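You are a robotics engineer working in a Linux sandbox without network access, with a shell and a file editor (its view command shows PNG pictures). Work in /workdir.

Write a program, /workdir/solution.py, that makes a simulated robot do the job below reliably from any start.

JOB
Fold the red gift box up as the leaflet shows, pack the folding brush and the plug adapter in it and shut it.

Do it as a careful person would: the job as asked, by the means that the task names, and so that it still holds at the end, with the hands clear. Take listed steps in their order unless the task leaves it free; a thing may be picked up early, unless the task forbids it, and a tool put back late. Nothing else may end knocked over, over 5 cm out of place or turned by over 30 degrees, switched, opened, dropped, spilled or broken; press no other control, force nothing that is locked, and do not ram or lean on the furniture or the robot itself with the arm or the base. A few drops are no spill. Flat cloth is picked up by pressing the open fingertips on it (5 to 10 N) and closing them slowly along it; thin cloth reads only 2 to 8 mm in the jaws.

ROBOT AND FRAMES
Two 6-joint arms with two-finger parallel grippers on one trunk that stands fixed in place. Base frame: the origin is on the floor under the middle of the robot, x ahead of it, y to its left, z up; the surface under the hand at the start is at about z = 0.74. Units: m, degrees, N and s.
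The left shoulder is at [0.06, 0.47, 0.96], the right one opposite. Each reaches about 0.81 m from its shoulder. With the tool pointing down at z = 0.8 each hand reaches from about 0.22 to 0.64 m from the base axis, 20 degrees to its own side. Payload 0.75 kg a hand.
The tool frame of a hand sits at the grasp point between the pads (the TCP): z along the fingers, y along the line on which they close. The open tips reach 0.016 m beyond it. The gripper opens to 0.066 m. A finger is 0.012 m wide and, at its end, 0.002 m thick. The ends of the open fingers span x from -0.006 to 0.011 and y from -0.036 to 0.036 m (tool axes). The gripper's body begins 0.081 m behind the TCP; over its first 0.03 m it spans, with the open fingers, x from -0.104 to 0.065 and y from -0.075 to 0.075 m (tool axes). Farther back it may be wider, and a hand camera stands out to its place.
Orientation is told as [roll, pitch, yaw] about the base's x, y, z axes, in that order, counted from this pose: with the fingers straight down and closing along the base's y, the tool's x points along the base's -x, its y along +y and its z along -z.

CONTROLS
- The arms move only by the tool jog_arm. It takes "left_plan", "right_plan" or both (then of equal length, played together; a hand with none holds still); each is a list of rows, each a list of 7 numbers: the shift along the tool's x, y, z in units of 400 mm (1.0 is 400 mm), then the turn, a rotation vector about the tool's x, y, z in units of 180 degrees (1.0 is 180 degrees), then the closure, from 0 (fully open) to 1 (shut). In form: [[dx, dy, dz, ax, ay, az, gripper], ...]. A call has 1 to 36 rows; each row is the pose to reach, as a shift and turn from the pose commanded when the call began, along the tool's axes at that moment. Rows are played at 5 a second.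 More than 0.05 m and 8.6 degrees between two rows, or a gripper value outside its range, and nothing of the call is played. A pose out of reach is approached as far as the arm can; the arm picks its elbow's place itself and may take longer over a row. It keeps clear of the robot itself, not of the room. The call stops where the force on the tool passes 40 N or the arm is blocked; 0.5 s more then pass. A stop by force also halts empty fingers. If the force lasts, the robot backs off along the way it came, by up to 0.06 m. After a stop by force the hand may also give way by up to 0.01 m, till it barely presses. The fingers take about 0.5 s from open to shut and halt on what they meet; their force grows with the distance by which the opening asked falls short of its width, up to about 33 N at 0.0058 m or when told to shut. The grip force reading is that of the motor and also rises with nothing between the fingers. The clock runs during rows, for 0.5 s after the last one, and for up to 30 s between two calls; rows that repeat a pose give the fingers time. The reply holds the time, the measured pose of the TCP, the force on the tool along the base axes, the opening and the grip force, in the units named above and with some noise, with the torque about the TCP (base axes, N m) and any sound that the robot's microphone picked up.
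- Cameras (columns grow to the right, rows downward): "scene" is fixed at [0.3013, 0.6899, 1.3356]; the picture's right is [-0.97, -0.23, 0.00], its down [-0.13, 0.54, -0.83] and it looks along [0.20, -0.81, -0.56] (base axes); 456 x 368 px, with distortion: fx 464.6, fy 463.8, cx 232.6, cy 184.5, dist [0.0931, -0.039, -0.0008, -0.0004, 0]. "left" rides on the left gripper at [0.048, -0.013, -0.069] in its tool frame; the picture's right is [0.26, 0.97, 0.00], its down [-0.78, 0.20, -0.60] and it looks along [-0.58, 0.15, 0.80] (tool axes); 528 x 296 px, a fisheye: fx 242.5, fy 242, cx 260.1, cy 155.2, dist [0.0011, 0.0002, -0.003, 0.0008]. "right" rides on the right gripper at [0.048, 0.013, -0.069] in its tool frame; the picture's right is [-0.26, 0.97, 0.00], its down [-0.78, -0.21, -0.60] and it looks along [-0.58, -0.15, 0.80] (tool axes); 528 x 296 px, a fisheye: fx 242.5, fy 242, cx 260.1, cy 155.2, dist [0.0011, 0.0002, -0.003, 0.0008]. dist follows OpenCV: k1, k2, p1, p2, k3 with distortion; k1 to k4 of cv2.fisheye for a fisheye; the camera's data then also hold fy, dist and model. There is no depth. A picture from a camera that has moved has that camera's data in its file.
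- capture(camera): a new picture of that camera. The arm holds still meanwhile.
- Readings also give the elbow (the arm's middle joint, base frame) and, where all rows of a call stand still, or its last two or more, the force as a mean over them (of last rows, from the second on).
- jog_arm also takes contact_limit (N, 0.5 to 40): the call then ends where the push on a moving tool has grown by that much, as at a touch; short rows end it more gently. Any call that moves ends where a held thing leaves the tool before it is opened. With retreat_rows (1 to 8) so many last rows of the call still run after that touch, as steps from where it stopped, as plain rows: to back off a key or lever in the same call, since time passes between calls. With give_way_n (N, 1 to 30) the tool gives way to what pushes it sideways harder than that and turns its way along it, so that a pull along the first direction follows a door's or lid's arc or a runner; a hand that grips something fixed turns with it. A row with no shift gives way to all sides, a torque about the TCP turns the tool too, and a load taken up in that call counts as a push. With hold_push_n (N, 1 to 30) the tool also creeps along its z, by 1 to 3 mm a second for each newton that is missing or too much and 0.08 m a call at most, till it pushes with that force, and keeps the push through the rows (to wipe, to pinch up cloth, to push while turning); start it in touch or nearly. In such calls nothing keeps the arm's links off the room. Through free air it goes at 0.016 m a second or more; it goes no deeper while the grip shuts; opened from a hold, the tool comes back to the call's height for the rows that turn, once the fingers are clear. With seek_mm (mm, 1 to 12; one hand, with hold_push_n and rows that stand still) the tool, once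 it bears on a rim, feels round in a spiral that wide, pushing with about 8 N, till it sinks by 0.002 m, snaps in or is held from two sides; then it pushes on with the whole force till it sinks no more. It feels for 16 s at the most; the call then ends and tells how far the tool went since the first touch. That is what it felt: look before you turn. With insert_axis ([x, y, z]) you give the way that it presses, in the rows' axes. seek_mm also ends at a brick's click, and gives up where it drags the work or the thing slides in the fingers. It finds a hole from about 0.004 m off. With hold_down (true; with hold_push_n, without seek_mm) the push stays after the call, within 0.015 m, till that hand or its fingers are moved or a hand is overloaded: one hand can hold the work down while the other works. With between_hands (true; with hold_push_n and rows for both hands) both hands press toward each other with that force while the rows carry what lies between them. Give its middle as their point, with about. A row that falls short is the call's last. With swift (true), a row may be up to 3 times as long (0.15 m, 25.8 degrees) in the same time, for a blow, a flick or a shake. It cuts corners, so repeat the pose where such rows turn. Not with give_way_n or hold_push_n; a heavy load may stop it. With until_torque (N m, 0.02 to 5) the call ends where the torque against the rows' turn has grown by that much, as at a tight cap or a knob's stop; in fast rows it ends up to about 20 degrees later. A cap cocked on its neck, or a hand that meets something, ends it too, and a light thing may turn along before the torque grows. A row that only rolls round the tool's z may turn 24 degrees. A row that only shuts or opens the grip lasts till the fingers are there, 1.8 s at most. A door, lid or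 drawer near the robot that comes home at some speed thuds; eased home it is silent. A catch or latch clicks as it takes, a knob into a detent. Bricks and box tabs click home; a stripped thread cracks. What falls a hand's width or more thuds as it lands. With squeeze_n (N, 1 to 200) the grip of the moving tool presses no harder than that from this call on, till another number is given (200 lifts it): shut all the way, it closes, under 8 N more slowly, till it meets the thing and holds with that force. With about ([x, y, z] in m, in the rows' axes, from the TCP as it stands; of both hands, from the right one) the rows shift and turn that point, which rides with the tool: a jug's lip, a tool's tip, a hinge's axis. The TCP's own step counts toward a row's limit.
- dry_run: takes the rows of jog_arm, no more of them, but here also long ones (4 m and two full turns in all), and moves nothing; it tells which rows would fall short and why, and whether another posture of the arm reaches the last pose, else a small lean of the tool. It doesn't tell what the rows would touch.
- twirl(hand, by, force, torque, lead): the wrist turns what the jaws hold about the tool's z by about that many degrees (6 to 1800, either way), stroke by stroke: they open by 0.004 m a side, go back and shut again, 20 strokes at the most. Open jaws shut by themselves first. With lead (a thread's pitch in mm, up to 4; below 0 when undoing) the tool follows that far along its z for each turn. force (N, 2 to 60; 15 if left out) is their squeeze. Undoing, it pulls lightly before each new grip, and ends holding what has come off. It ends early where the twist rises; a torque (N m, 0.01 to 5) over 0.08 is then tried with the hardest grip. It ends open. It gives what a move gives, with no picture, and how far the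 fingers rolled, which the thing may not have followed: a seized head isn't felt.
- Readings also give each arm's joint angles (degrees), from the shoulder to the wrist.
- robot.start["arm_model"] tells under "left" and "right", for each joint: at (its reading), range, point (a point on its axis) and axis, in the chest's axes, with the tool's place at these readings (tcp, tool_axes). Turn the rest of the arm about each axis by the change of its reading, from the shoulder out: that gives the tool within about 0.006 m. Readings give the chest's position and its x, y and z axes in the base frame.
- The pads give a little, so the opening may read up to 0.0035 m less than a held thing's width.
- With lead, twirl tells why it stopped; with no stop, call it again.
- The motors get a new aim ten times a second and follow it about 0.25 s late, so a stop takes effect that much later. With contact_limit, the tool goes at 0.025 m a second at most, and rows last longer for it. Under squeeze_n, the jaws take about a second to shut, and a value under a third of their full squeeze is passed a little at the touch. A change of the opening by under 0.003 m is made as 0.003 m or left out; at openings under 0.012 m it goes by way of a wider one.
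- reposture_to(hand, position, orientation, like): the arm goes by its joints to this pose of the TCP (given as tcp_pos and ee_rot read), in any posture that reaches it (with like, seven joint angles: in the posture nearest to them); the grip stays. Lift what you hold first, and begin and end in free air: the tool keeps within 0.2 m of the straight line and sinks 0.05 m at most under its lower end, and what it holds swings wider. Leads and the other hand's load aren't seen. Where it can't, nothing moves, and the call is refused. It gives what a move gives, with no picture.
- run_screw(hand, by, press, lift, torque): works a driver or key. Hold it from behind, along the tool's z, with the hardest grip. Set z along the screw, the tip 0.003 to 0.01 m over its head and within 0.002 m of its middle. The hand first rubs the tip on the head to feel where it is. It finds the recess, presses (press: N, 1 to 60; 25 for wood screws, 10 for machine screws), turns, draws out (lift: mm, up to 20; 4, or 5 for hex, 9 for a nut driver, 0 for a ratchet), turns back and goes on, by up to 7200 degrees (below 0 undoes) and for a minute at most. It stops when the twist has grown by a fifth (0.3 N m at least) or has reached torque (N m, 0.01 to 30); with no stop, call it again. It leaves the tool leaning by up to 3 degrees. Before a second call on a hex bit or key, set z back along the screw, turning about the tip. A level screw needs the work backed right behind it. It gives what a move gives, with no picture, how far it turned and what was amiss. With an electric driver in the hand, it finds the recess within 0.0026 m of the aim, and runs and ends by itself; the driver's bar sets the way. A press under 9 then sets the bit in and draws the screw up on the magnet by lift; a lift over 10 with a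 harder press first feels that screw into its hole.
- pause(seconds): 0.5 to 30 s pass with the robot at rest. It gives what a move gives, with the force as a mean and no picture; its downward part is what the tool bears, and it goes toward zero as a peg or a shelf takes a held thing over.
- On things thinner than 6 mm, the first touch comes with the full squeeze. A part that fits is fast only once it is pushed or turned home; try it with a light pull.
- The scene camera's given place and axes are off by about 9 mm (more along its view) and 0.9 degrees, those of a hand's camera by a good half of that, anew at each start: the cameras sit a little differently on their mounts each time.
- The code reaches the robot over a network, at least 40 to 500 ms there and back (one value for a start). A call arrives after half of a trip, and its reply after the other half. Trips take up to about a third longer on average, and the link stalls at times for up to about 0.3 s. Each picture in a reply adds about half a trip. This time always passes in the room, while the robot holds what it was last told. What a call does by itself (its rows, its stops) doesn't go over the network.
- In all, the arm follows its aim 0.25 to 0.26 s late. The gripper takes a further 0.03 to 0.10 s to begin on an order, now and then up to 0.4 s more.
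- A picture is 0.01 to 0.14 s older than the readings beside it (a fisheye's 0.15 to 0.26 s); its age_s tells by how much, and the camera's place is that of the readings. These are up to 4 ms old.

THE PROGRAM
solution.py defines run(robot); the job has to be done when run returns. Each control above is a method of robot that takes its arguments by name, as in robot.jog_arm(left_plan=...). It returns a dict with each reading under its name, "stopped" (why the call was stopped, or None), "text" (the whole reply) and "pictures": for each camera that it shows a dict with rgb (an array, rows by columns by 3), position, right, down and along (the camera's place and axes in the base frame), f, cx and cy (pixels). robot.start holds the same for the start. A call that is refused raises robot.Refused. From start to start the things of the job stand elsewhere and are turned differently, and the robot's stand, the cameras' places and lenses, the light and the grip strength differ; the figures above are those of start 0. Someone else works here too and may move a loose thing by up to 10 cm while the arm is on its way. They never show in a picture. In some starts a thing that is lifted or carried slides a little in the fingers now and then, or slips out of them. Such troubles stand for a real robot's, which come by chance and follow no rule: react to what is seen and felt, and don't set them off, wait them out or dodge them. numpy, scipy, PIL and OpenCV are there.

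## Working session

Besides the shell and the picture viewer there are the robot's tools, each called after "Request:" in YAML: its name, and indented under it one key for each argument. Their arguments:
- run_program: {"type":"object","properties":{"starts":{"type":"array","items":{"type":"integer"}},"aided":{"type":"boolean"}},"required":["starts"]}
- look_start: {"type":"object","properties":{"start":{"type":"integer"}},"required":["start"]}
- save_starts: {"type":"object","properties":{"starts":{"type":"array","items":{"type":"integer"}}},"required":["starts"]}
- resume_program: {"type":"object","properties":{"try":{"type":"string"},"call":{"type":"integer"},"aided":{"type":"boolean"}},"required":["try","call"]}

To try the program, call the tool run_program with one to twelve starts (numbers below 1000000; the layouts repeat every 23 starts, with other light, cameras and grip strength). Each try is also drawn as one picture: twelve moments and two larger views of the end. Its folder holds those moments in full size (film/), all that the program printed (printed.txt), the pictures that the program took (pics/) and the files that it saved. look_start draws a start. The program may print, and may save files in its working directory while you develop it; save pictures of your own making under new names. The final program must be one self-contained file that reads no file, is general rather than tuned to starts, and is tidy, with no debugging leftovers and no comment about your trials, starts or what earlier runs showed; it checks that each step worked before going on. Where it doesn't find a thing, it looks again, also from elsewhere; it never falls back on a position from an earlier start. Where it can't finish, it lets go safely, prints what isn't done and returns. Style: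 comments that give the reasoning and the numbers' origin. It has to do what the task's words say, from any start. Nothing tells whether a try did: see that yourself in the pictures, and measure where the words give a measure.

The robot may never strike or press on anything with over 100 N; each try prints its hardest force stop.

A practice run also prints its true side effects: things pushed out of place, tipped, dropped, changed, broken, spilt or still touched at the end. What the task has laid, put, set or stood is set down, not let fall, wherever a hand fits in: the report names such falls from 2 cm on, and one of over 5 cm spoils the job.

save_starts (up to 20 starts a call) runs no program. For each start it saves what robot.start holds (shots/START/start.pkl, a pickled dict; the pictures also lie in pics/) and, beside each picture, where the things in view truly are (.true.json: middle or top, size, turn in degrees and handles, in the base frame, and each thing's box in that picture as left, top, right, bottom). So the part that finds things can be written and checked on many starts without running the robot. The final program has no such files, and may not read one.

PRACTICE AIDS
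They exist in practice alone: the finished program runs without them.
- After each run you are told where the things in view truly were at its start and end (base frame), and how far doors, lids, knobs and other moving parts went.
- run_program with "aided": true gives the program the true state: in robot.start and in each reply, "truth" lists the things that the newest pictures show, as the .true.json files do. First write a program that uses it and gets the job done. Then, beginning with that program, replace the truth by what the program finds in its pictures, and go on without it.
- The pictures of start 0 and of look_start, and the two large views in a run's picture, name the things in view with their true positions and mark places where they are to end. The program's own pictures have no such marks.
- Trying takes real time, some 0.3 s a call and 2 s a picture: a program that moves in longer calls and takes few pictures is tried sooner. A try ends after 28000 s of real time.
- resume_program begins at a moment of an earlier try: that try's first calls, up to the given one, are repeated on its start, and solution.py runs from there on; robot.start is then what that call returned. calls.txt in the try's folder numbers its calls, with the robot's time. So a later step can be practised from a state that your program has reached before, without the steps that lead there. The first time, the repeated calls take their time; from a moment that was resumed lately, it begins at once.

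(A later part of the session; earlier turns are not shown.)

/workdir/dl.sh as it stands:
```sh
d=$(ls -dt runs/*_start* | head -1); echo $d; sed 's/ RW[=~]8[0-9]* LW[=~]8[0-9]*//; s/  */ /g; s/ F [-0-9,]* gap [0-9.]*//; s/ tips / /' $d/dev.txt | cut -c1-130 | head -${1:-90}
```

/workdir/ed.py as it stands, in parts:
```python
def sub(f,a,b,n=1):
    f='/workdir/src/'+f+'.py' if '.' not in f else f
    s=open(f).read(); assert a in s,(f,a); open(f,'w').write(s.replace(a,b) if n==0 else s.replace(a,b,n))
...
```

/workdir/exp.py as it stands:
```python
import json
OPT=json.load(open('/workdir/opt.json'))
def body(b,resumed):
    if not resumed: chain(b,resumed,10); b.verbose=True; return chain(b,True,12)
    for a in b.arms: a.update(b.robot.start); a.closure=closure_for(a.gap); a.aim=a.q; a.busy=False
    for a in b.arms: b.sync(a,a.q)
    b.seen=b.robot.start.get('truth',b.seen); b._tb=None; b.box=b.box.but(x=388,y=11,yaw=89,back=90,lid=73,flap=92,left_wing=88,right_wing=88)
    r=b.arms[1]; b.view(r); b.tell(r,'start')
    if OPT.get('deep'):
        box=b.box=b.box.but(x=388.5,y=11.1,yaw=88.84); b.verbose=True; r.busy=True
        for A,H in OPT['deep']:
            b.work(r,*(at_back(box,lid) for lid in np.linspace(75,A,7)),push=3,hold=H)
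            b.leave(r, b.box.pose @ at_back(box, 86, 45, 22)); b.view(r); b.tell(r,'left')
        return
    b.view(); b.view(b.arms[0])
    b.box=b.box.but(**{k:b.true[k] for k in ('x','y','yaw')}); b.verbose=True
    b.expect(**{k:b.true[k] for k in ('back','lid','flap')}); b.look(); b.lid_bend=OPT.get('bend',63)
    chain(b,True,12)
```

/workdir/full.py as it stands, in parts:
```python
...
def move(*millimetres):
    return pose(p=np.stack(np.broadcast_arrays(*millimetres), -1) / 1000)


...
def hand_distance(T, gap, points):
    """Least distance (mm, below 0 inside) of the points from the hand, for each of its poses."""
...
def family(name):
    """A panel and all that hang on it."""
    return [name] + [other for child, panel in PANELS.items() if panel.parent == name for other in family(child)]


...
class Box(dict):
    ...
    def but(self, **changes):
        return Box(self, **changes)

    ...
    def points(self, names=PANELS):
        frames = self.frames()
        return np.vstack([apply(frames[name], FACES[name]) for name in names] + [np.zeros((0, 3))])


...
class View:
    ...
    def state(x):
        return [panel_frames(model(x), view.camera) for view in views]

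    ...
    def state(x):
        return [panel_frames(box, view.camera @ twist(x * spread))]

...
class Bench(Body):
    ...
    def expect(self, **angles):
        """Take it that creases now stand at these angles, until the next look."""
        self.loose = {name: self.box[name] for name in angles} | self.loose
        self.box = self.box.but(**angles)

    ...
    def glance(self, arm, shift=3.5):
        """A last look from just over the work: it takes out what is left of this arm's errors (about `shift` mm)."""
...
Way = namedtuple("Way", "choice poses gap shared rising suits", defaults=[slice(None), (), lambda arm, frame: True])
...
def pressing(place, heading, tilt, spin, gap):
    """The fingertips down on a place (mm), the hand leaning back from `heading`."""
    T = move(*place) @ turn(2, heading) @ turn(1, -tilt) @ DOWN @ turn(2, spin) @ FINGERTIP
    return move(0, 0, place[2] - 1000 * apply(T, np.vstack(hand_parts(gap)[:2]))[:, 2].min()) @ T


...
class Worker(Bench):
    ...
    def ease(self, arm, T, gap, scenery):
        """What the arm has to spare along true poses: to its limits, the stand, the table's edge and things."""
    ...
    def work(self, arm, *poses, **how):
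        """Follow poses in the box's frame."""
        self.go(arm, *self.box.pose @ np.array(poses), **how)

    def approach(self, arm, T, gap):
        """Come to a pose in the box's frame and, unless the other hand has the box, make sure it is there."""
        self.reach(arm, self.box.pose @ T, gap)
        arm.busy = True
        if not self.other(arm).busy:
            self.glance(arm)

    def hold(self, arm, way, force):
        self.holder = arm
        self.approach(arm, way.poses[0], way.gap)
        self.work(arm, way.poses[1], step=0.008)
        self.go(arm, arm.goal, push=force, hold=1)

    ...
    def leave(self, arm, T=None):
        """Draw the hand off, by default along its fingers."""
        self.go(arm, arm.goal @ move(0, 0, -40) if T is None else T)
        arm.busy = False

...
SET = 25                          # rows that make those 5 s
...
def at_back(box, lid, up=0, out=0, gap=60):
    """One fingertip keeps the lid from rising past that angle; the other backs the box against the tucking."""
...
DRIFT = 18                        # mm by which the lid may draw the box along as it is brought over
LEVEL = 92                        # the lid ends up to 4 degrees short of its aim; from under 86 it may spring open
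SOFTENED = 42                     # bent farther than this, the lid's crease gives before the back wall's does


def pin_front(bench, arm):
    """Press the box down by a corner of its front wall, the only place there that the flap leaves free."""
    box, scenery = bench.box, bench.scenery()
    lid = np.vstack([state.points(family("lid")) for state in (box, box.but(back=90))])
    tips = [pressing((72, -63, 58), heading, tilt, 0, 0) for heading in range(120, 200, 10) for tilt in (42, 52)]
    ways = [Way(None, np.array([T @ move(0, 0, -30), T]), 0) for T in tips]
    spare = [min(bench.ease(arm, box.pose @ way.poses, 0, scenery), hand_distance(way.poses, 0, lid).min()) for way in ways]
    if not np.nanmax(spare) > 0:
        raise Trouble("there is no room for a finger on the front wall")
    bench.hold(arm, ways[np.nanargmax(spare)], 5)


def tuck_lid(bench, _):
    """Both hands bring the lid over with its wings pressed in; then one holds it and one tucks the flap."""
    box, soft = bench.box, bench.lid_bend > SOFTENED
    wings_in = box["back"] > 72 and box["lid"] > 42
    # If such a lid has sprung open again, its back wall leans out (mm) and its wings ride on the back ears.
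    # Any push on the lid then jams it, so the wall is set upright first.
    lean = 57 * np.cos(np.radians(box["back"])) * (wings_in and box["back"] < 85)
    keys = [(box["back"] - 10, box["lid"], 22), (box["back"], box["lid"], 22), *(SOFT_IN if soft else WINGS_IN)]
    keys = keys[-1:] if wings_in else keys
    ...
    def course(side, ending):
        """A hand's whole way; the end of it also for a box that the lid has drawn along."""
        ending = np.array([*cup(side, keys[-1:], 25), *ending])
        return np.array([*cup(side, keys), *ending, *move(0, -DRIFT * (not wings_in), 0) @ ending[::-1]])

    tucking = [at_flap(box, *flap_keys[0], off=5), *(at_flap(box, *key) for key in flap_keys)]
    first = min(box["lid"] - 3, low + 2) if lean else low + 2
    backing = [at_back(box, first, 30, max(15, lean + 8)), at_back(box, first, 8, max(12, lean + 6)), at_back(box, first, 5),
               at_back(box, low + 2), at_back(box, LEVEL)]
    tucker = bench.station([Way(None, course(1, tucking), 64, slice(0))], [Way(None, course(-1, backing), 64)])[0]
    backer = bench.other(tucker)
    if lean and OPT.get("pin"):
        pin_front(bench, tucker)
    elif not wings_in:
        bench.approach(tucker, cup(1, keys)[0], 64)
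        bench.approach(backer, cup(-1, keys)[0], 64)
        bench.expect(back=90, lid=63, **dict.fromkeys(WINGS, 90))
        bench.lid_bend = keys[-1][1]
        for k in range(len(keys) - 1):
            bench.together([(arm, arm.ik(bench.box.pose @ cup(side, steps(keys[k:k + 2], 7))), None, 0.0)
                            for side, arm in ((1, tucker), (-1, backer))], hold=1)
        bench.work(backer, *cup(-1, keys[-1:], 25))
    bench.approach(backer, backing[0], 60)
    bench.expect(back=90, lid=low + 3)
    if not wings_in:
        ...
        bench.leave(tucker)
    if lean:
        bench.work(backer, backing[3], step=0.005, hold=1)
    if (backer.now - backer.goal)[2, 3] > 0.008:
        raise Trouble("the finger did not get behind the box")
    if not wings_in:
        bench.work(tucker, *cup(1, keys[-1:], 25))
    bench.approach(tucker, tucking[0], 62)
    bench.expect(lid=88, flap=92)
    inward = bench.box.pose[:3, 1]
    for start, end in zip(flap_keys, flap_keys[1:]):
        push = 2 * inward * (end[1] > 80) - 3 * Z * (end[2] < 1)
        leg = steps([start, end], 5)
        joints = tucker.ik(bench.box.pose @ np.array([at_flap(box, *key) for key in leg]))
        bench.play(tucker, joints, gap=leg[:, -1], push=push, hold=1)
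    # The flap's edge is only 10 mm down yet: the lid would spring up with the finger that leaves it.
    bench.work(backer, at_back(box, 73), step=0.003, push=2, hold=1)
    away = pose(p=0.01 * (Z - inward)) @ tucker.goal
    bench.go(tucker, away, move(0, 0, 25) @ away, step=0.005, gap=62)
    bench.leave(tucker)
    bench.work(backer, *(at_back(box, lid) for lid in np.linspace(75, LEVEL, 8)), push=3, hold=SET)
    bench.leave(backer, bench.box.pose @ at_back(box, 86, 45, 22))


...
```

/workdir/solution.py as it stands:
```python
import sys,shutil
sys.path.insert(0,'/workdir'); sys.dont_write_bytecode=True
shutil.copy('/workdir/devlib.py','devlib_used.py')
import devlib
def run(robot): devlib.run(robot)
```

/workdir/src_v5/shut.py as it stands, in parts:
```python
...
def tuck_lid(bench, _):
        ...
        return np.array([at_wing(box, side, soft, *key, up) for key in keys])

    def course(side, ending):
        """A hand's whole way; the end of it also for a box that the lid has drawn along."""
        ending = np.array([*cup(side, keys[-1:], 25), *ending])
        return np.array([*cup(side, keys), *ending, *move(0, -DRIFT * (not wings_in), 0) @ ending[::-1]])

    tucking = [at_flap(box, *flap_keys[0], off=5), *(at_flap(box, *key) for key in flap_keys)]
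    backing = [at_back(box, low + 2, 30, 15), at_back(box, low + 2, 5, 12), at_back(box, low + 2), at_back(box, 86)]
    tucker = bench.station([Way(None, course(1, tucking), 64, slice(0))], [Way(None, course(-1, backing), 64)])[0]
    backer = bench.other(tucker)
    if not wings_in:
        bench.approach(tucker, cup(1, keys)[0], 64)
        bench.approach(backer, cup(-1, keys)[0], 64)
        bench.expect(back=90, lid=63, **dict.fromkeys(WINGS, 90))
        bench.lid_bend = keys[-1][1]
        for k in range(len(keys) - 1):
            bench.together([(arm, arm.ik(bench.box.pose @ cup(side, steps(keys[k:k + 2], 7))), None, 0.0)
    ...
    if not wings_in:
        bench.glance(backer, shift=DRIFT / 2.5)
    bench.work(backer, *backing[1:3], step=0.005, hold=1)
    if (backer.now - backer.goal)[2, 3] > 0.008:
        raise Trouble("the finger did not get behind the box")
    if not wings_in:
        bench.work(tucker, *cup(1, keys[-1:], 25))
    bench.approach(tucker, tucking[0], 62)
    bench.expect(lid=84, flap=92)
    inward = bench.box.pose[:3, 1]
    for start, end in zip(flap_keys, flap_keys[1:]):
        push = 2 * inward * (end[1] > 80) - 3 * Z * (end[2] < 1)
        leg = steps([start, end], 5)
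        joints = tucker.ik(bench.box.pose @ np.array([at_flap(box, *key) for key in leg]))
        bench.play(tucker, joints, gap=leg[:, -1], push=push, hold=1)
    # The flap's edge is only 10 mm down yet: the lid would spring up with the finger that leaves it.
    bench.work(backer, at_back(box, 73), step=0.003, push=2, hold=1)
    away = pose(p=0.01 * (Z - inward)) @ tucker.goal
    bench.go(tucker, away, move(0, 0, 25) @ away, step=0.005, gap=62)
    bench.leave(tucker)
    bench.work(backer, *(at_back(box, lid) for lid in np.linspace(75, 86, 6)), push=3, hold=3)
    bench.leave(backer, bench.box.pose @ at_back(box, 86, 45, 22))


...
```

View /workdir/runs/156_start854652/film.png

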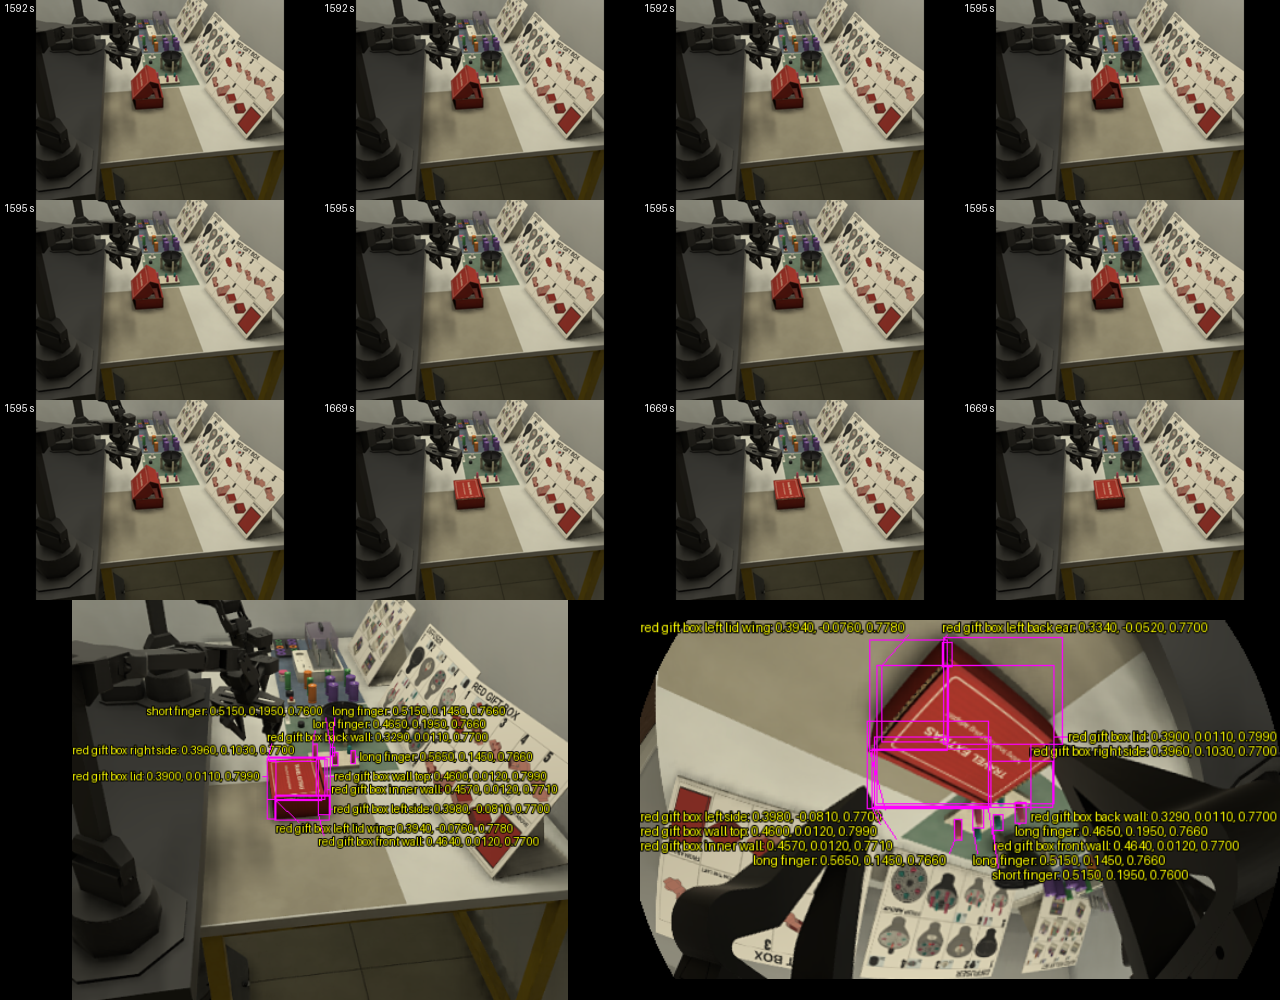

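```bash
cd /workdir && cat src/station.py src/main.py
```

```text
# ------------------------------------------------ where and how to do a step
# The arms reach only parts of the blank, so each step offers its ways as paths in the box's
# frame, and the box is moved when none of them can be followed where it lies.

# `shared` picks the poses during which the other hand holds the box; `rising` names the panels
# that leave the table; `suits` may rule out arms and places.
Way = namedtuple("Way", "choice poses gap shared rising suits", defaults=[slice(None), (), lambda arm, frame: True])
Plan = namedtuple("Plan", "merit arm way hold")
ENOUGH, PLENTY = 6, 20            # degrees or mm to spare along a way


def straddle(hinge, roll, gap, spin, out=0, along=0, up=0):
    """One fingertip at a crease and the other `gap` farther out, rolled up about the first."""
    return (hinge @ move(out, along, up) @ turn(1, -roll) @ turn(2, -90 * spin) @ DOWN
            @ move(0, spin * gap / 2, 0) @ FINGERTIP)


def pressing(place, heading, tilt, spin, gap):
    """The fingertips down on a place (mm), the hand leaning back from `heading`."""
    T = move(*place) @ turn(2, heading) @ turn(1, -tilt) @ DOWN @ turn(2, spin) @ FINGERTIP
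    return move(0, 0, place[2] - 1000 * apply(T, np.vstack(hand_parts(gap)[:2]))[:, 2].min()) @ T


def raised(box):
    """Points on the card that stands off the table."""
    points = box.points()
    return points[points[:, 2] > 0.008]


def off_stand(frames, points):
    """Distance (mm) of card from the robot's stand, which overhangs the table: only flat card fits under it."""
    return 1000 * (apply(frames, points)[..., 0].min(-1, initial=1) - STAND[0])


def holds(boxes, places, gap, tilts=(12, 22, 32)):
    """Ways to press the blank down at one of the places, clear of its walls in each of these states."""
    walls, ways = np.vstack([raised(box) for box in boxes]), []
    for place, heading, tilt, spin in product(places, range(0, 360, 15), tilts, (0, 180)):
        T = pressing((*place, CARD), heading, tilt, spin, gap)
        poses = np.array([T @ move(0, 0, -30), T])
        if hand_distance(poses, gap, walls).min() > 4:
            ways.append(Way(None, poses, gap))
    return ways


def wall_grips(box):
    """Ways to pinch a standing wall from above: over it, around it and shut on it."""
    ways = []
    for name, spin in product(SIDES + ["front"] * int(box.locked), (1, -1)):
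        thick, lean = 10 if name == "front" else CARD, 57 * np.cos(np.radians(box[name]))
        inside, gap = min(lean, 0) + CARD / 2 - thick - 8, abs(lean) + thick + 16
        poses = np.array([straddle(box.hinge(name), 0, gap, spin, inside, up=up) for up in (70, 12)]
                         + [straddle(box.hinge(name), 0, thick, spin, CARD / 2 - thick, up=12)])
        if box[name] > 55 and hand_distance(poses, gap, box.points(family("lid"))).min() > 10:
            ways.append(Way(name, poses, gap))
    return ways


def partners(way, offers):
    """The other hand's offers that keep clear of a way: the ways, their poses and their distances."""
    if offers is None:
        return None
    poses = np.array([offer.poses for offer in offers])
    hand = apply(way.poses[way.shared], hand_points(way.gap)).reshape(-1, 3)
    room = np.array([hand_distance(offer.poses[-1], offer.gap, hand) for offer in offers])
    keep = np.flatnonzero(room > 5)
    return [offers[k] for k in keep], poses[keep], room[keep]


def detour(start, places, room, nearest, goals, free):
    """The stops on a way over a grid of places (x, y, yaw) to one of the goals, by Dijkstra's search; or None."""
    steps = np.array(list(product((-1, 0, 1), repeat=3)))
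    queue, reached = [(0, k, []) for k in sorted(nearest)], set()
    while queue:
        cost, k, route = heappop(queue)
        if k in reached or not free(places[route[-1]] if route else start, places[k]):
            continue
        reached.add(k)
        route = route + [k]
        if k in goals:
            stops, route = [start], places[route]
            while len(route):     # each stop takes a new grip, so corners are cut where they can be
                last = next(n for n in reversed(range(len(route))) if free(stops[-1], route[n]))
                stops, route = stops + [route[last]], route[last + 1:]
            return stops[1:]
        around = np.ravel_multi_index((np.unravel_index(k, room.shape) + steps).T, room.shape, ("clip", "clip", "wrap"))
        for n, length, spare in zip(around, np.linalg.norm(steps, axis=1), room.flat[around]):
            if spare > 0 and n not in reached:
                heappush(queue, (cost + length * (1 + 10 / spare), n, route))


class Worker(Bench):
    """Chooses among ways, moves the box to suit them, and has the moves that all steps share."""

    holder = None                 # the arm that last held the box down
    berth = 4                     # mm by which the card is to pass other things

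    def ease(self, arm, T, gap, scenery):
        """What the arm has to spare along true poses: to its limits, the stand, the table's edge and things."""
        q = arm.ik(T)
        slack = arm.slack(q)
        if slack < 0:
            return slack
        return min(slack, arm.off_stand(q, gap).min() + 5, 1000 * (T[:, 1, 3].min() - self.edge) - 15,
                   hand_distance(T, gap, scenery).min() - 4)

    def plan(self, frame, options, scenery):
        """The best arm, way and hold with the box at `frame`, or None."""
        best = Plan(0, None, None, None)
        for arm, (way, offers) in product(self.arms, options):
            ease = min(self.ease(arm, frame @ way.poses, way.gap, scenery), PLENTY)
            if ease < ENOUGH or off_stand(frame, self.box.points(way.rising)) < 0 or not way.suits(arm, frame):
                continue
            if offers is None:
                best = max(best, Plan(ease + PLENTY, arm, way, None), key=lambda plan: plan.merit)
                continue
            other, (hold_ways, poses, room) = self.other(arm), offers
            joints, room = other.ik(frame @ poses), np.minimum(room, PLENTY)
            slack = np.minimum(other.slack(joints), ease)
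            bounds = (slack + room) * (slack >= ENOUGH)
            for k in np.argsort(-bounds)[:8]:
                if bounds[k] > best.merit:
                    hold = hold_ways[k]
                    both = min(ease, self.ease(other, frame @ hold.poses, hold.gap, scenery))
                    links = np.vstack(other.parts(joints[k, -1], hold.gap)[-2:])
                    free = np.all(arm.clearance(arm.ik(frame @ way.poses[way.shared]), way.gap, links) > 10)
                    if free and both >= ENOUGH and both + room[k] > best.merit:
                        best = Plan(both + room[k], arm, way, hold)
        return best if best.arm else None

    def better_place(self, options, scenery):
        """The places by which to slide the box, weighing the way against what is then to spare; or None."""
        box, distance = self.box, distance_map(scenery)
        card = box.points()
        low = card[card[:, 2] < 0.07]
        walls = card[(card[:, 2] > 0.008) & (card[:, 2] < STAND[1] - TABLE)]

        def margins(frames):
            points = apply(frames, low)
            # Flat panels may jut 25 mm over the table's edge, and reach 65 mm under the stand.
            # The leaflets lean along the far side, from x = 0.66 m on at the nearest.
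            return np.stack([distance[cells_of(points)].min(-1) - self.berth,
                             1000 * (points[..., 1].min(-1) - self.edge) + 25, 660 - 1000 * points[..., 0].max(-1),
                             off_stand(frames, low) + 65, off_stand(frames, walls)], -1)

        def free(start, end):
            return np.all(margins(polyline([start, end], 0.005, 1)) > now - 1)

        # A flat blank can be dragged but not turned: the fingertips have too little leverage on it.
        axes = range(250, 460, 15), range(-290, 200, 20), range(-180, 180, 10) if wall_grips(box) else [box["yaw"]]
        x, y, yaw = np.array(list(product(*axes))).T
        cost = np.hypot(x - box["x"], y - box["y"]) / 25 + np.abs(wrap(yaw - box["yaw"])) / (10 if box.locked else 4)
        places, now = box.but(x=x, y=y, yaw=yaw).pose, np.minimum(margins(box.pose), 0)
        room, best, blocked = np.zeros(len(places)), (-np.inf, None), set()
        for batch in np.array_split(np.argsort(cost), 60):
            if 2 * PLENTY - cost[batch[0]] < best[0]:
                break
            room[batch] = margins(places[batch]).min(-1)
            batch = batch[room[batch] > 0]
            slack = np.max([arm.slack(arm.ik(places[batch, None] @ way.poses))
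                            * (off_stand(places[batch], box.points(way.rising)[::2]) > 6)
                            for arm, (way, _) in product(self.arms, options)], 0)
            for k, spare, price in zip(batch, slack, cost[batch] + np.maximum(15 - room[batch], 0) / 3):
                if spare >= ENOUGH + 2 and min(spare, PLENTY) + PLENTY - price > best[0]:
                    plan = self.plan(places[k], options, scenery)
                    if plan and plan.merit - price > best[0] and free(box.pose, places[k]):
                        best = plan.merit - price, [places[k]]
                    elif plan:
                        blocked.add(k)
        if best[1] is None and blocked:
            nearest = [k for k in np.argsort(cost) if room[k] > 0][:30]
            return detour(box.pose, places, room.reshape([len(axis) for axis in axes]), nearest, blocked, free)
        return best[1]

    def shift_box(self, goal, scenery):
        """Slide the box toward a pose, as far as one grip goes: by a wall or, while flat, by pressing on it."""
        path, best = polyline([self.box.pose, goal], 0.012, 3), ((1, 0),)
        flat_places = [(0, 0)] if self.box["back"] else [(0, 0), (0, 185)]
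        for grips in (wall_grips(self.box), holds([self.box], flat_places, 66, (12,))):
            for arm, grip in product(self.arms, grips):
                if self.ease(arm, path[0] @ grip.poses, grip.gap, scenery) > 2:
                    eases = np.array([self.ease(arm, F @ grip.poses, grip.gap, scenery) for F in path] + [0])
                    count = np.argmax(eases <= 2)
                    best = max(best, ((count, eases[:count].min()), arm, grip), key=lambda entry: entry[0])
            if best[0][0] > 1:
                break
        else:
            raise Trouble("the box cannot be taken hold of to move it")
        (count, _), arm, grip = best
        self.clear_for(arm, path[:count] @ grip.poses[-1], grip.gap)
        self.approach(arm, grip.poses[0], grip.gap)
        self.work(arm, grip.poses[1])
        F = path[count - 1]
        if grip.choice:
            if self.grip(arm, self.box.pose @ grip.poses[2], 15) < 1.2:
                raise Trouble("the wall was missed")
            try:
                self.go(arm, *path[1:count] @ grip.poses[2], hold=2)
            finally:
                if apart(arm.now, F @ grip.poses[2])[0] > 0.006:
                    self.berth += 8       # it has run into something that the survey made too small
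                self.box = self.box.at(arm.now @ inv(grip.poses[2]))
        else:
            # Fingertips slip on card unless they press hard, and then they lag: so they also push ahead.
            self.go(arm, arm.goal, push=8, hold=1)
            ahead = (F @ grip.poses[1] - arm.goal)[:3, 3]
            self.go(arm, *path[1:count] @ grip.poses[1], push=3.5 * unit(ahead) - 8 * Z, degrees=3, hold=2)
            self.box = self.box.at(F)
        self.release(arm, grip.gap, self.box.pose @ grip.poses[1])
        self.leave(arm, self.box.pose @ grip.poses[0])
        self.look()

    def station(self, ways, offers=None):
        """Choose an arm and one of the ways, and for the other arm one of the offers; move the box if need be."""
        if self.failures > 1:     # the way that seems best has not worked, so others get their turn
            ways = [ways[k] for k in np.random.default_rng(self.failures).permutation(len(ways))[::2]]
        options = [(way, partners(way, offers)) for way in ways]
        options = [(way, offers) for way, offers in options if offers is None or offers[0]]
        for _ in range(7):
            scenery = self.scenery()
            plan = self.plan(self.box.pose, options, scenery)
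            if plan:
                self.clear_for(plan.arm, self.box.pose @ plan.way.poses, plan.way.gap)
                return plan.arm, plan.way.choice, plan.hold
            places = self.better_place(options, scenery)
            stops = len(places) if places else np.inf
            # Sliding an item aside is safer than threading the box past it by several stops.
            if stops > 2 and make_room(self, options, stops):
                continue
            if not places:
                break
            self.shift_box(places[0], scenery)
        raise Trouble("the box cannot be got to where the next step is within reach")

    # ---- shared moves

    def clear_for(self, arm, poses, gap):
        """Send the other hand away if it is near this arm's path."""
        other, swept = self.other(arm), np.vstack([part for q in arm.ik(poses) for part in arm.parts(q, gap)])
        if not other.busy and hand_distance(other.goal, other.gap, swept) < 40:
            self.park(other)

    def work(self, arm, *poses, **how):
        """Follow poses in the box's frame."""
        self.go(arm, *self.box.pose @ np.array(poses), **how)

    def approach(self, arm, T, gap):
        """Come to a pose in the box's frame and, unless the other hand has the box, make sure it is there."""
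        self.reach(arm, self.box.pose @ T, gap)
        arm.busy = True
        if not self.other(arm).busy:
            self.glance(arm)

    def hold(self, arm, way, force):
        self.holder = arm
        self.approach(arm, way.poses[0], way.gap)
        self.work(arm, way.poses[1], step=0.008)
        self.go(arm, arm.goal, push=force, hold=1)

    def grip(self, arm, T, squeeze, push=0.0, least=4):
        """Shut the fingers with that force (N) till they go no farther or are within `least`. Gives the opening."""
        for _ in range(6):
            before = arm.gap
            self.go(arm, T, gap=0, push=push, hold=4, squeeze_n=squeeze)
            if abs(arm.gap - before) < 1.5 or arm.gap < least:
                break
        return arm.gap

    def release(self, arm, gap, T=None):
        if abs(arm.gap - gap) > 3:
            self.go(arm, arm.goal if T is None else T, gap=gap, hold=5, squeeze_n=200)

    def leave(self, arm, T=None):
        """Draw the hand off, by default along its fingers."""
        self.go(arm, arm.goal @ move(0, 0, -40) if T is None else T)
        arm.busy = False

    def anchor(self, arm, T):
        """The hand has drawn the blank along, and stands at that pose in its frame."""
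        shift = 1000 * (arm.now - self.box.pose @ T)[:, 3]
        self.box = self.box.but(x=self.box["x"] + shift[0], y=self.box["y"] + shift[1])

    def rise(self, arm):
        """Up by about 40 mm: straight or, with a stretched arm, by a swing from the shoulder."""
        above = move(0, 0, 40) @ arm.goal
        if arm.slack(np.array([arm.aim, arm.ik(above)])) > -2:
            self.go(arm, above)
        else:
            self.swing(arm, arm.aim - np.radians([0, 5, 0, 0, 0, 0]))

    def back_off(self):
        """After trouble: let go of the card and get the hands off it."""
        for arm in sorted(self.arms, key=lambda arm: arm is self.holder):
            moves = [lambda: self.release(arm, min(arm.gap + 16, 66)), lambda: self.leave(arm), lambda: self.rise(arm)]
            for step in moves * arm.busy:
                try:
                    step()
                except Trouble:
                    pass
            arm.busy = False

    def persist(self, step, names, done):
        """Repeat a step, which sees to one of the names, until a look shows all of them done."""
        self.failures = tries = 0
        while todo := [name for name in names if not done(name)]:
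            tries += 1
            if self.failures > 8 or tries > 16:
                raise Trouble(f"it did not work with: {', '.join(todo)}".replace("_", " "))
            try:
                step(self, todo)
            except Trouble as trouble:
                print(f"Starting the step over: {trouble}.")
                self.back_off()
            self.look()
            self.failures += not any(map(done, todo))


# ----------------------------------------------------------------- the job

def stages(bench):
    """The leaflet's steps: what is to be done, by which step, to what, and how it shows to be done."""
    def past(angle):
        return lambda name: bench.box[name] > angle

    return [("raise the sides", raise_panel, SIDES, past(55)),
            ("set the sides upright", overbend_side, SIDES, past(78)),
            ("fold the ears in", fold_ear, EARS, past(65)),
            ("crease the front wall", crease_front, ["front"], past(15)),
            ("raise it and roll the inner wall over", roll_inner_wall, ["front"], past(84)),
            ("press its tabs home", press_tabs, ["tabs"], lambda _: bench.clicks >= TABS),
            ("raise the lid's wings", raise_panel, WINGS, past(50)),
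            ("raise the flap and the back wall", raise_back, ["back"], past(25)),
            ("pack the brush and the adapter", pack_item, list(KINDS), lambda name: packed(bench, name)),
            ("crease the lid", crease_lid, ["lid"], past(12)),
            ("tuck the wings and the flap in", tuck_lid, ["flap", "lid", *WINGS], past(80)),
            ("press the lid flush", press_lid, ["lid"], lambda _: bench.box["back"] + bench.box["lid"] > 178.5)]


def run(robot):
    bench = Worker(robot)
    todo = stages(bench)
    try:
        bench.survey(bench.calibrate())
        while todo:
            bench.persist(*todo[0][1:])
            todo.pop(0)
        print("The box is folded, packed and shut.")
    except Exception as trouble:  # whatever has gone wrong, the hands must let go
        bench.back_off()
        print(f"Giving up: {trouble}. Not done: {'; '.join(stage[0] for stage in todo)}.")
```

```bash
cd /workdir && cp src/shut.py shut_experimental.py && cp src_v5/shut.py src/shut.py && cat > patch6.py <<'E'
from ed import *
sub('shut', '''SOFTENED = 42 ''', '''LEVEL = 92                        # the lid ends up to 4 degrees short of its aim; from under 86 it may spring open
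SOFTENED = 42 ''')
sub('shut', '''def tuck_lid(bench, _):''', '''def pin_front(bench, arm):
    """Press the box down, if there is room, by a corner of its front wall: the flap hangs over the rest of it."""
    box, scenery = bench.box, bench.scenery()
    lid = np.vstack([state.points(family("lid")) for state in (box, box.but(back=90))])
    tips = [pressing((72, -63, 58), heading, tilt, 0, 0) for heading in range(120, 200, 10) for tilt in (42, 52)]
    ways = [Way(None, np.array([T @ move(0, 0, -30), T]), 0) for T in tips]
    spare = [min(bench.ease(arm, box.pose @ way.poses, 0, scenery), hand_distance(way.poses, 0, lid).min())
             for way in ways]
    if max(spare) > 0:
        bench.hold(arm, ways[np.argmax(spare)], 5)


def tuck_lid(bench, _):''')
sub('shut', '''at_back(box, low + 2), at_back(box, 86)]
''', '''at_back(box, low + 2), at_back(box, LEVEL)]
    # If the lid has sprung open again, the back wall leans out and the wings ride on the back ears.
    # Any push on the lid then jams it, so the wall is first set upright while the other hand pins the box.
    sprung, lean = wings_in and box["back"] < 85, 57 * np.cos(np.radians(box["back"]))
    if sprung:
        backing[:2] = [at_back(box, min(box["lid"] - 3, low + 2), up, out)
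                       for up, out in ((30, lean + 8), (8, lean + 6), (5, 0))]
''')
sub('shut', '''    if not wings_in:
        bench.approach(tucker, cup''', '''    if sprung:
        pin_front(bench, tucker)
    elif not wings_in:
        bench.approach(tucker, cup''')
sub('shut', '''    if not wings_in:
        bench.glance(backer, shift=DRIFT / 2.5)
    bench.work(backer, *backing[1:3], step=0.005, hold=1)
''', '''    if sprung:
        bench.work(backer, *backing[1:3], step=0.005, hold=2)
        if tucker.busy:
            bench.leave(tucker)
    elif not wings_in:
        bench.glance(backer, shift=DRIFT / 2.5)
    bench.work(backer, *backing[-3:-1], step=0.005, hold=1)
''')
sub('shut', 'bench.expect(lid=84, flap=92)', 'bench.expect(lid=88, flap=92)')
sub('shut', 'np.linspace(75, 86, 6)), push=3, hold=3)', 'np.linspace(75, LEVEL, 8)), push=3, hold=SET)')
E
python patch6.py && diff src_v5/shut.py src/shut.py; echo '{}' > opt.json; sh mk.sh exp.py; awk 'length>120' full.py; grep -n "OPT" full.py; grep -n "def hand_distance" -A16 src/*.py; grep -n "def slack" -A14 src/arm.py
```

```text
108a109
> LEVEL = 92                        # the lid ends up to 4 degrees short of its aim; from under 86 it may spring open
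111a113,124
> def pin_front(bench, arm):
>     """Press the box down, if there is room, by a corner of its front wall: the flap hangs over the rest of it."""
>     box, scenery = bench.box, bench.scenery()
>     lid = np.vstack([state.points(family("lid")) for state in (box, box.but(back=90))])
>     tips = [pressing((72, -63, 58), heading, tilt, 0, 0) for heading in range(120, 200, 10) for tilt in (42, 52)]
>     ways = [Way(None, np.array([T @ move(0, 0, -30), T]), 0) for T in tips]
>     spare = [min(bench.ease(arm, box.pose @ way.poses, 0, scenery), hand_distance(way.poses, 0, lid).min())
>              for way in ways]
>     if max(spare) > 0:
>         bench.hold(arm, ways[np.argmax(spare)], 5)
> 
> 
132c145,151
<     backing = [at_back(box, low + 2, 30, 15), at_back(box, low + 2, 5, 12), at_back(box, low + 2), at_back(box, 86)]
---
>     backing = [at_back(box, low + 2, 30, 15), at_back(box, low + 2, 5, 12), at_back(box, low + 2), at_back(box, LEVEL)]
>     # If the lid has sprung open again, the back wall leans out and the wings ride on the back ears.
>     # Any push on the lid then jams it, so the wall is first set upright while the other hand pins the box.
>     sprung, lean = wings_in and box["back"] < 85, 57 * np.cos(np.radians(box["back"]))
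>     if sprung:
>         backing[:2] = [at_back(box, min(box["lid"] - 3, low + 2), up, out)
>                        for up, out in ((30, lean + 8), (8, lean + 6), (5, 0))]
135c154,156
<     if not wings_in:
---
>     if sprung:
>         pin_front(bench, tucker)
>     elif not wings_in:
146c167,171
<     if not wings_in:
---
>     if sprung:
>         bench.work(backer, *backing[1:3], step=0.005, hold=2)
>         if tucker.busy:
>             bench.leave(tucker)
>     elif not wings_in:
148c173
<     bench.work(backer, *backing[1:3], step=0.005, hold=1)
---
>     bench.work(backer, *backing[-3:-1], step=0.005, hold=1)
154c179
<     bench.expect(lid=84, flap=92)
---
>     bench.expect(lid=88, flap=92)
166c191
<     bench.work(backer, *(at_back(box, lid) for lid in np.linspace(75, 86, 6)), push=3, hold=3)
---
>     bench.work(backer, *(at_back(box, lid) for lid in np.linspace(75, LEVEL, 8)), push=3, hold=SET)
src/shape.py:45:def hand_distance(T, gap, points):
src/shape.py-46-    """Least distance (mm, below 0 inside) of the points from the hand, for each of its poses."""
src/shape.py-47-    x, y, z = np.moveaxis(apply(inv(T), points).astype(np.float32) * 1000, -1, 0)
src/shape.py-48-    w, y = np.clip(16 - z, 0, 66), np.abs(y)
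src/shape.py-49-    out = y - np.asarray(gap)[..., None] / 2
src/shape.py-50-    d = block(0.95 * (np.abs(x - 3 + 0.05 * w) - 6 - 0.33 * w), np.maximum(-out, 0.93 * (out - 2 - 0.38 * w)),
src/shape.py-51-              np.maximum(z - 16, -71 - z))
src/shape.py-52-    for (x0, _, z0), (x1, y1, z1) in BLOCKS:
src/shape.py-53-        d = np.minimum(d, block(np.maximum(x0 - x, x - x1), y - y1, np.maximum(z0 - z, z - z1)))
src/shape.py-54-    return d.min(-1, initial=999)
89:    def slack(self, q):
90-        """Degrees left along a joint path (last but one axis) to a limit or a singular posture."""
91-        room = np.degrees(np.minimum(q - LIMITS[0], LIMITS[1] - q))
92-        room[..., 1] *= 2         # a degree at the shoulder is worth more than one at the wrist
93-        room[..., 2] = np.minimum(room[..., 2], np.degrees(q[..., 2]) - 15)
94-        room[..., 4] = np.minimum(room[..., 4], np.degrees(q[..., 4]) - 8)
95-        jump = np.abs(np.diff(q, axis=-2)).max((-1, -2), initial=0) > 2.2
96-        return np.where(jump, -99, np.nan_to_num(room, nan=-99).min((-1, -2)))
97-
98-    @property
99-    def now(self):
100-        return self.fk(self.q)
101-
102-    @property
103-    def goal(self):
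```

Request:
resume_program:
  try: "142_start854652"
  call: 823
  aided: true

```text
start 854652: the program ran to its end; ended at 1667 s after 43 calls; force stops 0; side effects: none; picture: runs/157_start854652/film.png
truly, at the start (base frame, m): red gift box middle [0.351, -0.144, 0.741], turned 21.0 degrees; folding brush middle [0.553, 0.026, 0.75], turned 32.0 degrees; red gift box inside top [0.35, -0.142, 0.743], turned 21.0 degrees; plug adapter middle [0.57, -0.083, 0.751], turned -131.0 degrees; red gift box right lid wing middle [0.383, 0.071, 0.741], turned to 0.0 degrees (shut 90.0, open 0.0); red gift box lid flap middle [0.253, 0.109, 0.741], turned to -0.0 degrees (shut 90.0, open 0.0); red gift box lid middle [0.284, 0.029, 0.741], turned to -0.0 degrees (shut 90.0, open 0.0); short finger middle [0.465, 0.145, 0.76], turned -90.0 degrees; long finger middle [0.465, 0.195, 0.766], turned -90.0 degrees; red gift box inner wall middle [0.408, -0.291, 0.741], turned to -0.0 degrees (shut 90.0, open 0.0); red gift box right back ear middle [0.429, -0.014, 0.741], turned to 0.0 degrees (shut 90.0, open 0.0); long finger middle [0.515, 0.145, 0.766], turned -90.0 degrees; red gift box back wall middle [0.316, -0.055, 0.741], turned to -0.0 degrees (shut 90.0, open 0.0); red gift box wall top middle [0.397, -0.262, 0.741], turned to -0.0 degrees (shut 90.0, open 0.0); short finger middle [0.515, 0.195, 0.76], turned -90.0 degrees; red gift box front wall middle [0.385, -0.232, 0.741], turned to -0.0 degrees (shut 90.0, open 0.0)
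truly, at the end (base frame, m): red gift box left back ear middle [0.335, -0.053, 0.77], turned to 89.9 degrees (shut 90.0, open 0.0); red gift box right back ear middle [0.331, 0.072, 0.77], turned to 89.9 degrees (shut 90.0, open 0.0); red gift box right lid wing middle [0.39, 0.099, 0.778], turned to 88.1 degrees (shut 90.0, open 0.0); red gift box left lid wing middle [0.396, -0.076, 0.778], turned to 88.1 degrees (shut 90.0, open 0.0); red gift box right side middle [0.393, 0.104, 0.77], turned to 89.2 degrees (shut 90.0, open 0.0); red gift box left side middle [0.4, -0.08, 0.77], turned to 89.2 degrees (shut 90.0, open 0.0); red gift box lid middle [0.389, 0.012, 0.799], turned to 91.6 degrees (shut 90.0, open 0.0); red gift box back wall middle [0.329, 0.009, 0.77], turned to 88.1 degrees (shut 90.0, open 0.0); red gift box wall top middle [0.46, 0.014, 0.799], turned to 81.2 degrees (shut 90.0, open 0.0); short finger middle [0.465, 0.145, 0.76], turned -90.0 degrees; long finger middle [0.465, 0.195, 0.766], turned -90.0 degrees; red gift box inner wall middle [0.456, 0.014, 0.771], turned to 98.0 degrees (shut 90.0, open 0.0); red gift box front wall middle [0.463, 0.014, 0.77], turned to 89.6 degrees (shut 90.0, open 0.0); long finger middle [0.515, 0.145, 0.766], turned -90.0 degrees; short finger middle [0.515, 0.195, 0.76], turned -90.0 degrees; long finger middle [0.565, 0.145, 0.766], turned -90.0 degrees
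truly, parts that move: red gift box right lid wing turns from 90 (shut) to 0 (open) degrees: 0 at the start, 0 to 88.1 on the way, 88.1 at the end; red gift box lid flap turns from 90 (shut) to 0 (open) degrees: -0 at the start, -0 to 135.4 on the way, 88.3 at the end; red gift box lid turns from 90 (shut) to 0 (open) degrees: -0 at the start, -0 to 91.6 on the way, 91.6 at the end; red gift box inner wall turns from 90 (shut) to 0 (open) degrees: -0 at the start, -0 to 98.2 on the way, 98 at the end; red gift box right back ear turns from 90 (shut) to 0 (open) degrees: 0 at the start, 0 to 90.2 on the way, 89.9 at the end; red gift box back wall turns from 90 (shut) to 0 (open) degrees: -0 at the start, -0 to 88.3 on the way, 88.1 at the end; red gift box wall top turns from 90 (shut) to 0 (open) degrees: -0 at the start, -0 to 81.2 on the way, 81.2 at the end; red gift box front wall turns from 90 (shut) to 0 (open) degrees: -0 at the start, -0 to 89.6 on the way, 89.6 at the end
```

```bash
cd /workdir && sh dl.sh 50
```

```text
runs/157_start854652
762 start r off -0,0,1 -108.6,113.0,231.0 -144.8,58.1,231.1 (391 11 89.1) back=78 lid=54 flap=77
770 look 0.004 0.004 0.004 (391 11 89.0) back=78 lid=55 flap=76 | err -0 -1 -0.1 
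== 10 tuck the wings and the flap in
770 station L None
774 glance l 0.001 -0.5 2.3 -0.3 
775 l off 1,-2,2 74.5,-64.8,65.1 74.5,-64.8,65.1 (391 11 89.0) back~78 lid~54 flap=77
776 l off 1,-4,-0 73.5,-68.3,62.7 73.5,-68.3,62.7 (390 11 89.8) back~78 lid~54 flap=77
780 r off 3,7,0 -4.2,75.4,55.0 -4.4,34.3,98.9 (391 12 90.0) back=84 lid=53 flap~77
781 l off -1,-1,-1 98.7,-63.9,86.3 98.7,-63.9,86.3 (396 12 92.2) back=84 lid=53 flap=76
782 r off 3,0,3 -2.3,74.2,50.3 -5.4,28.4,89.1 (397 13 92.3) back=84 lid=63 flap=76
786 l off -2,4,2 7.7,17.1,106.2 3.8,-43.8,95.5 (398 13 91.9) back=84 lid=62 flap=103
787 l off -2,3,2 7.7,22.9,99.4 3.9,-33.3,92.6 (397 14 92.2) back=84 lid=62 flap=120
788 l off -2,3,2 7.2,15.0,101.8 4.2,-26.4,92.1 (397 14 92.4) back=84 lid=62 flap=130
789 l off -2,4,-1 7.0,11.5,95.1 4.1,-28.0,83.3 (397 14 92.3) back=85 lid=66 flap=135
790 l off -2,7,-2 7.0,9.5,91.7 4.2,-28.4,76.6 (397 14 92.2) back=85 lid=69 flap=135
791 l off -4,10,-2 6.7,6.8,87.8 3.9,-31.2,71.9 (397 12 91.8) back=86 lid=72 flap=135
792 r off 1,0,3 -3.9,74.2,47.1 -6.9,24.1,80.1 (397 12 91.8) back=86 lid=72 flap=135
793 l off -0,1,-1 8.8,-2.6,127.3 5.5,-60.1,104.3 (397 13 92.0) back=86 lid=72 flap=95
794 l off -1,1,-1 26.4,-16.7,160.1 22.9,-74.2,137.0 (397 13 92.0) back=86 lid=72 flap=95
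795 r off 1,-2,2 -4.1,72.3,33.4 -7.3,19.3,61.7 (397 13 92.0) back=88 lid=91 flap=89
796 r off 1,-0,-1 -2.3,95.4,80.7 -5.7,42.8,108.9 (396 12 92.1) back=88 lid=92 flap=88
802 look 0.006 0.006 0.006 (396 11 92.0) back=91 lid=89 flap=92 | err -0 -1 -0.1 flap+4
MARK s11 802 pics 145 wall 705 cpu 2 sim 1666
== 11 press the lid flush
MARK s12 802 pics 145 wall 705 cpu 2 sim 1666
```

```bash
cd /workdir && cp full.py solution.py && cp full.py final_v6.py && rm -rf src_v6 && cp -r src src_v6 && python -m pyflakes solution.py 2>&1 | head; python -c "
print([23*(1200+97*L)+L for L in range(0,23,2)])
print([23*(1200+97*L)+L for L in range(1,23,2)])"; grep -n "open(\|import \|truth\|OPT" solution.py
```

```text
python3.13: No module named pyflakes
[27600, 32064, 36528, 40992, 45456, 49920, 54384, 58848, 63312, 67776, 72240, 76704]
[29832, 34296, 38760, 43224, 47688, 52152, 56616, 61080, 65544, 70008, 74472]
7:import re
8:from collections import namedtuple
9:from heapq import heappop, heappush
10:from itertools import islice, product
12:import cv2
13:import numpy as np
14:from scipy.optimize import least_squares
15:from scipy.spatial.transform import Rotation
```

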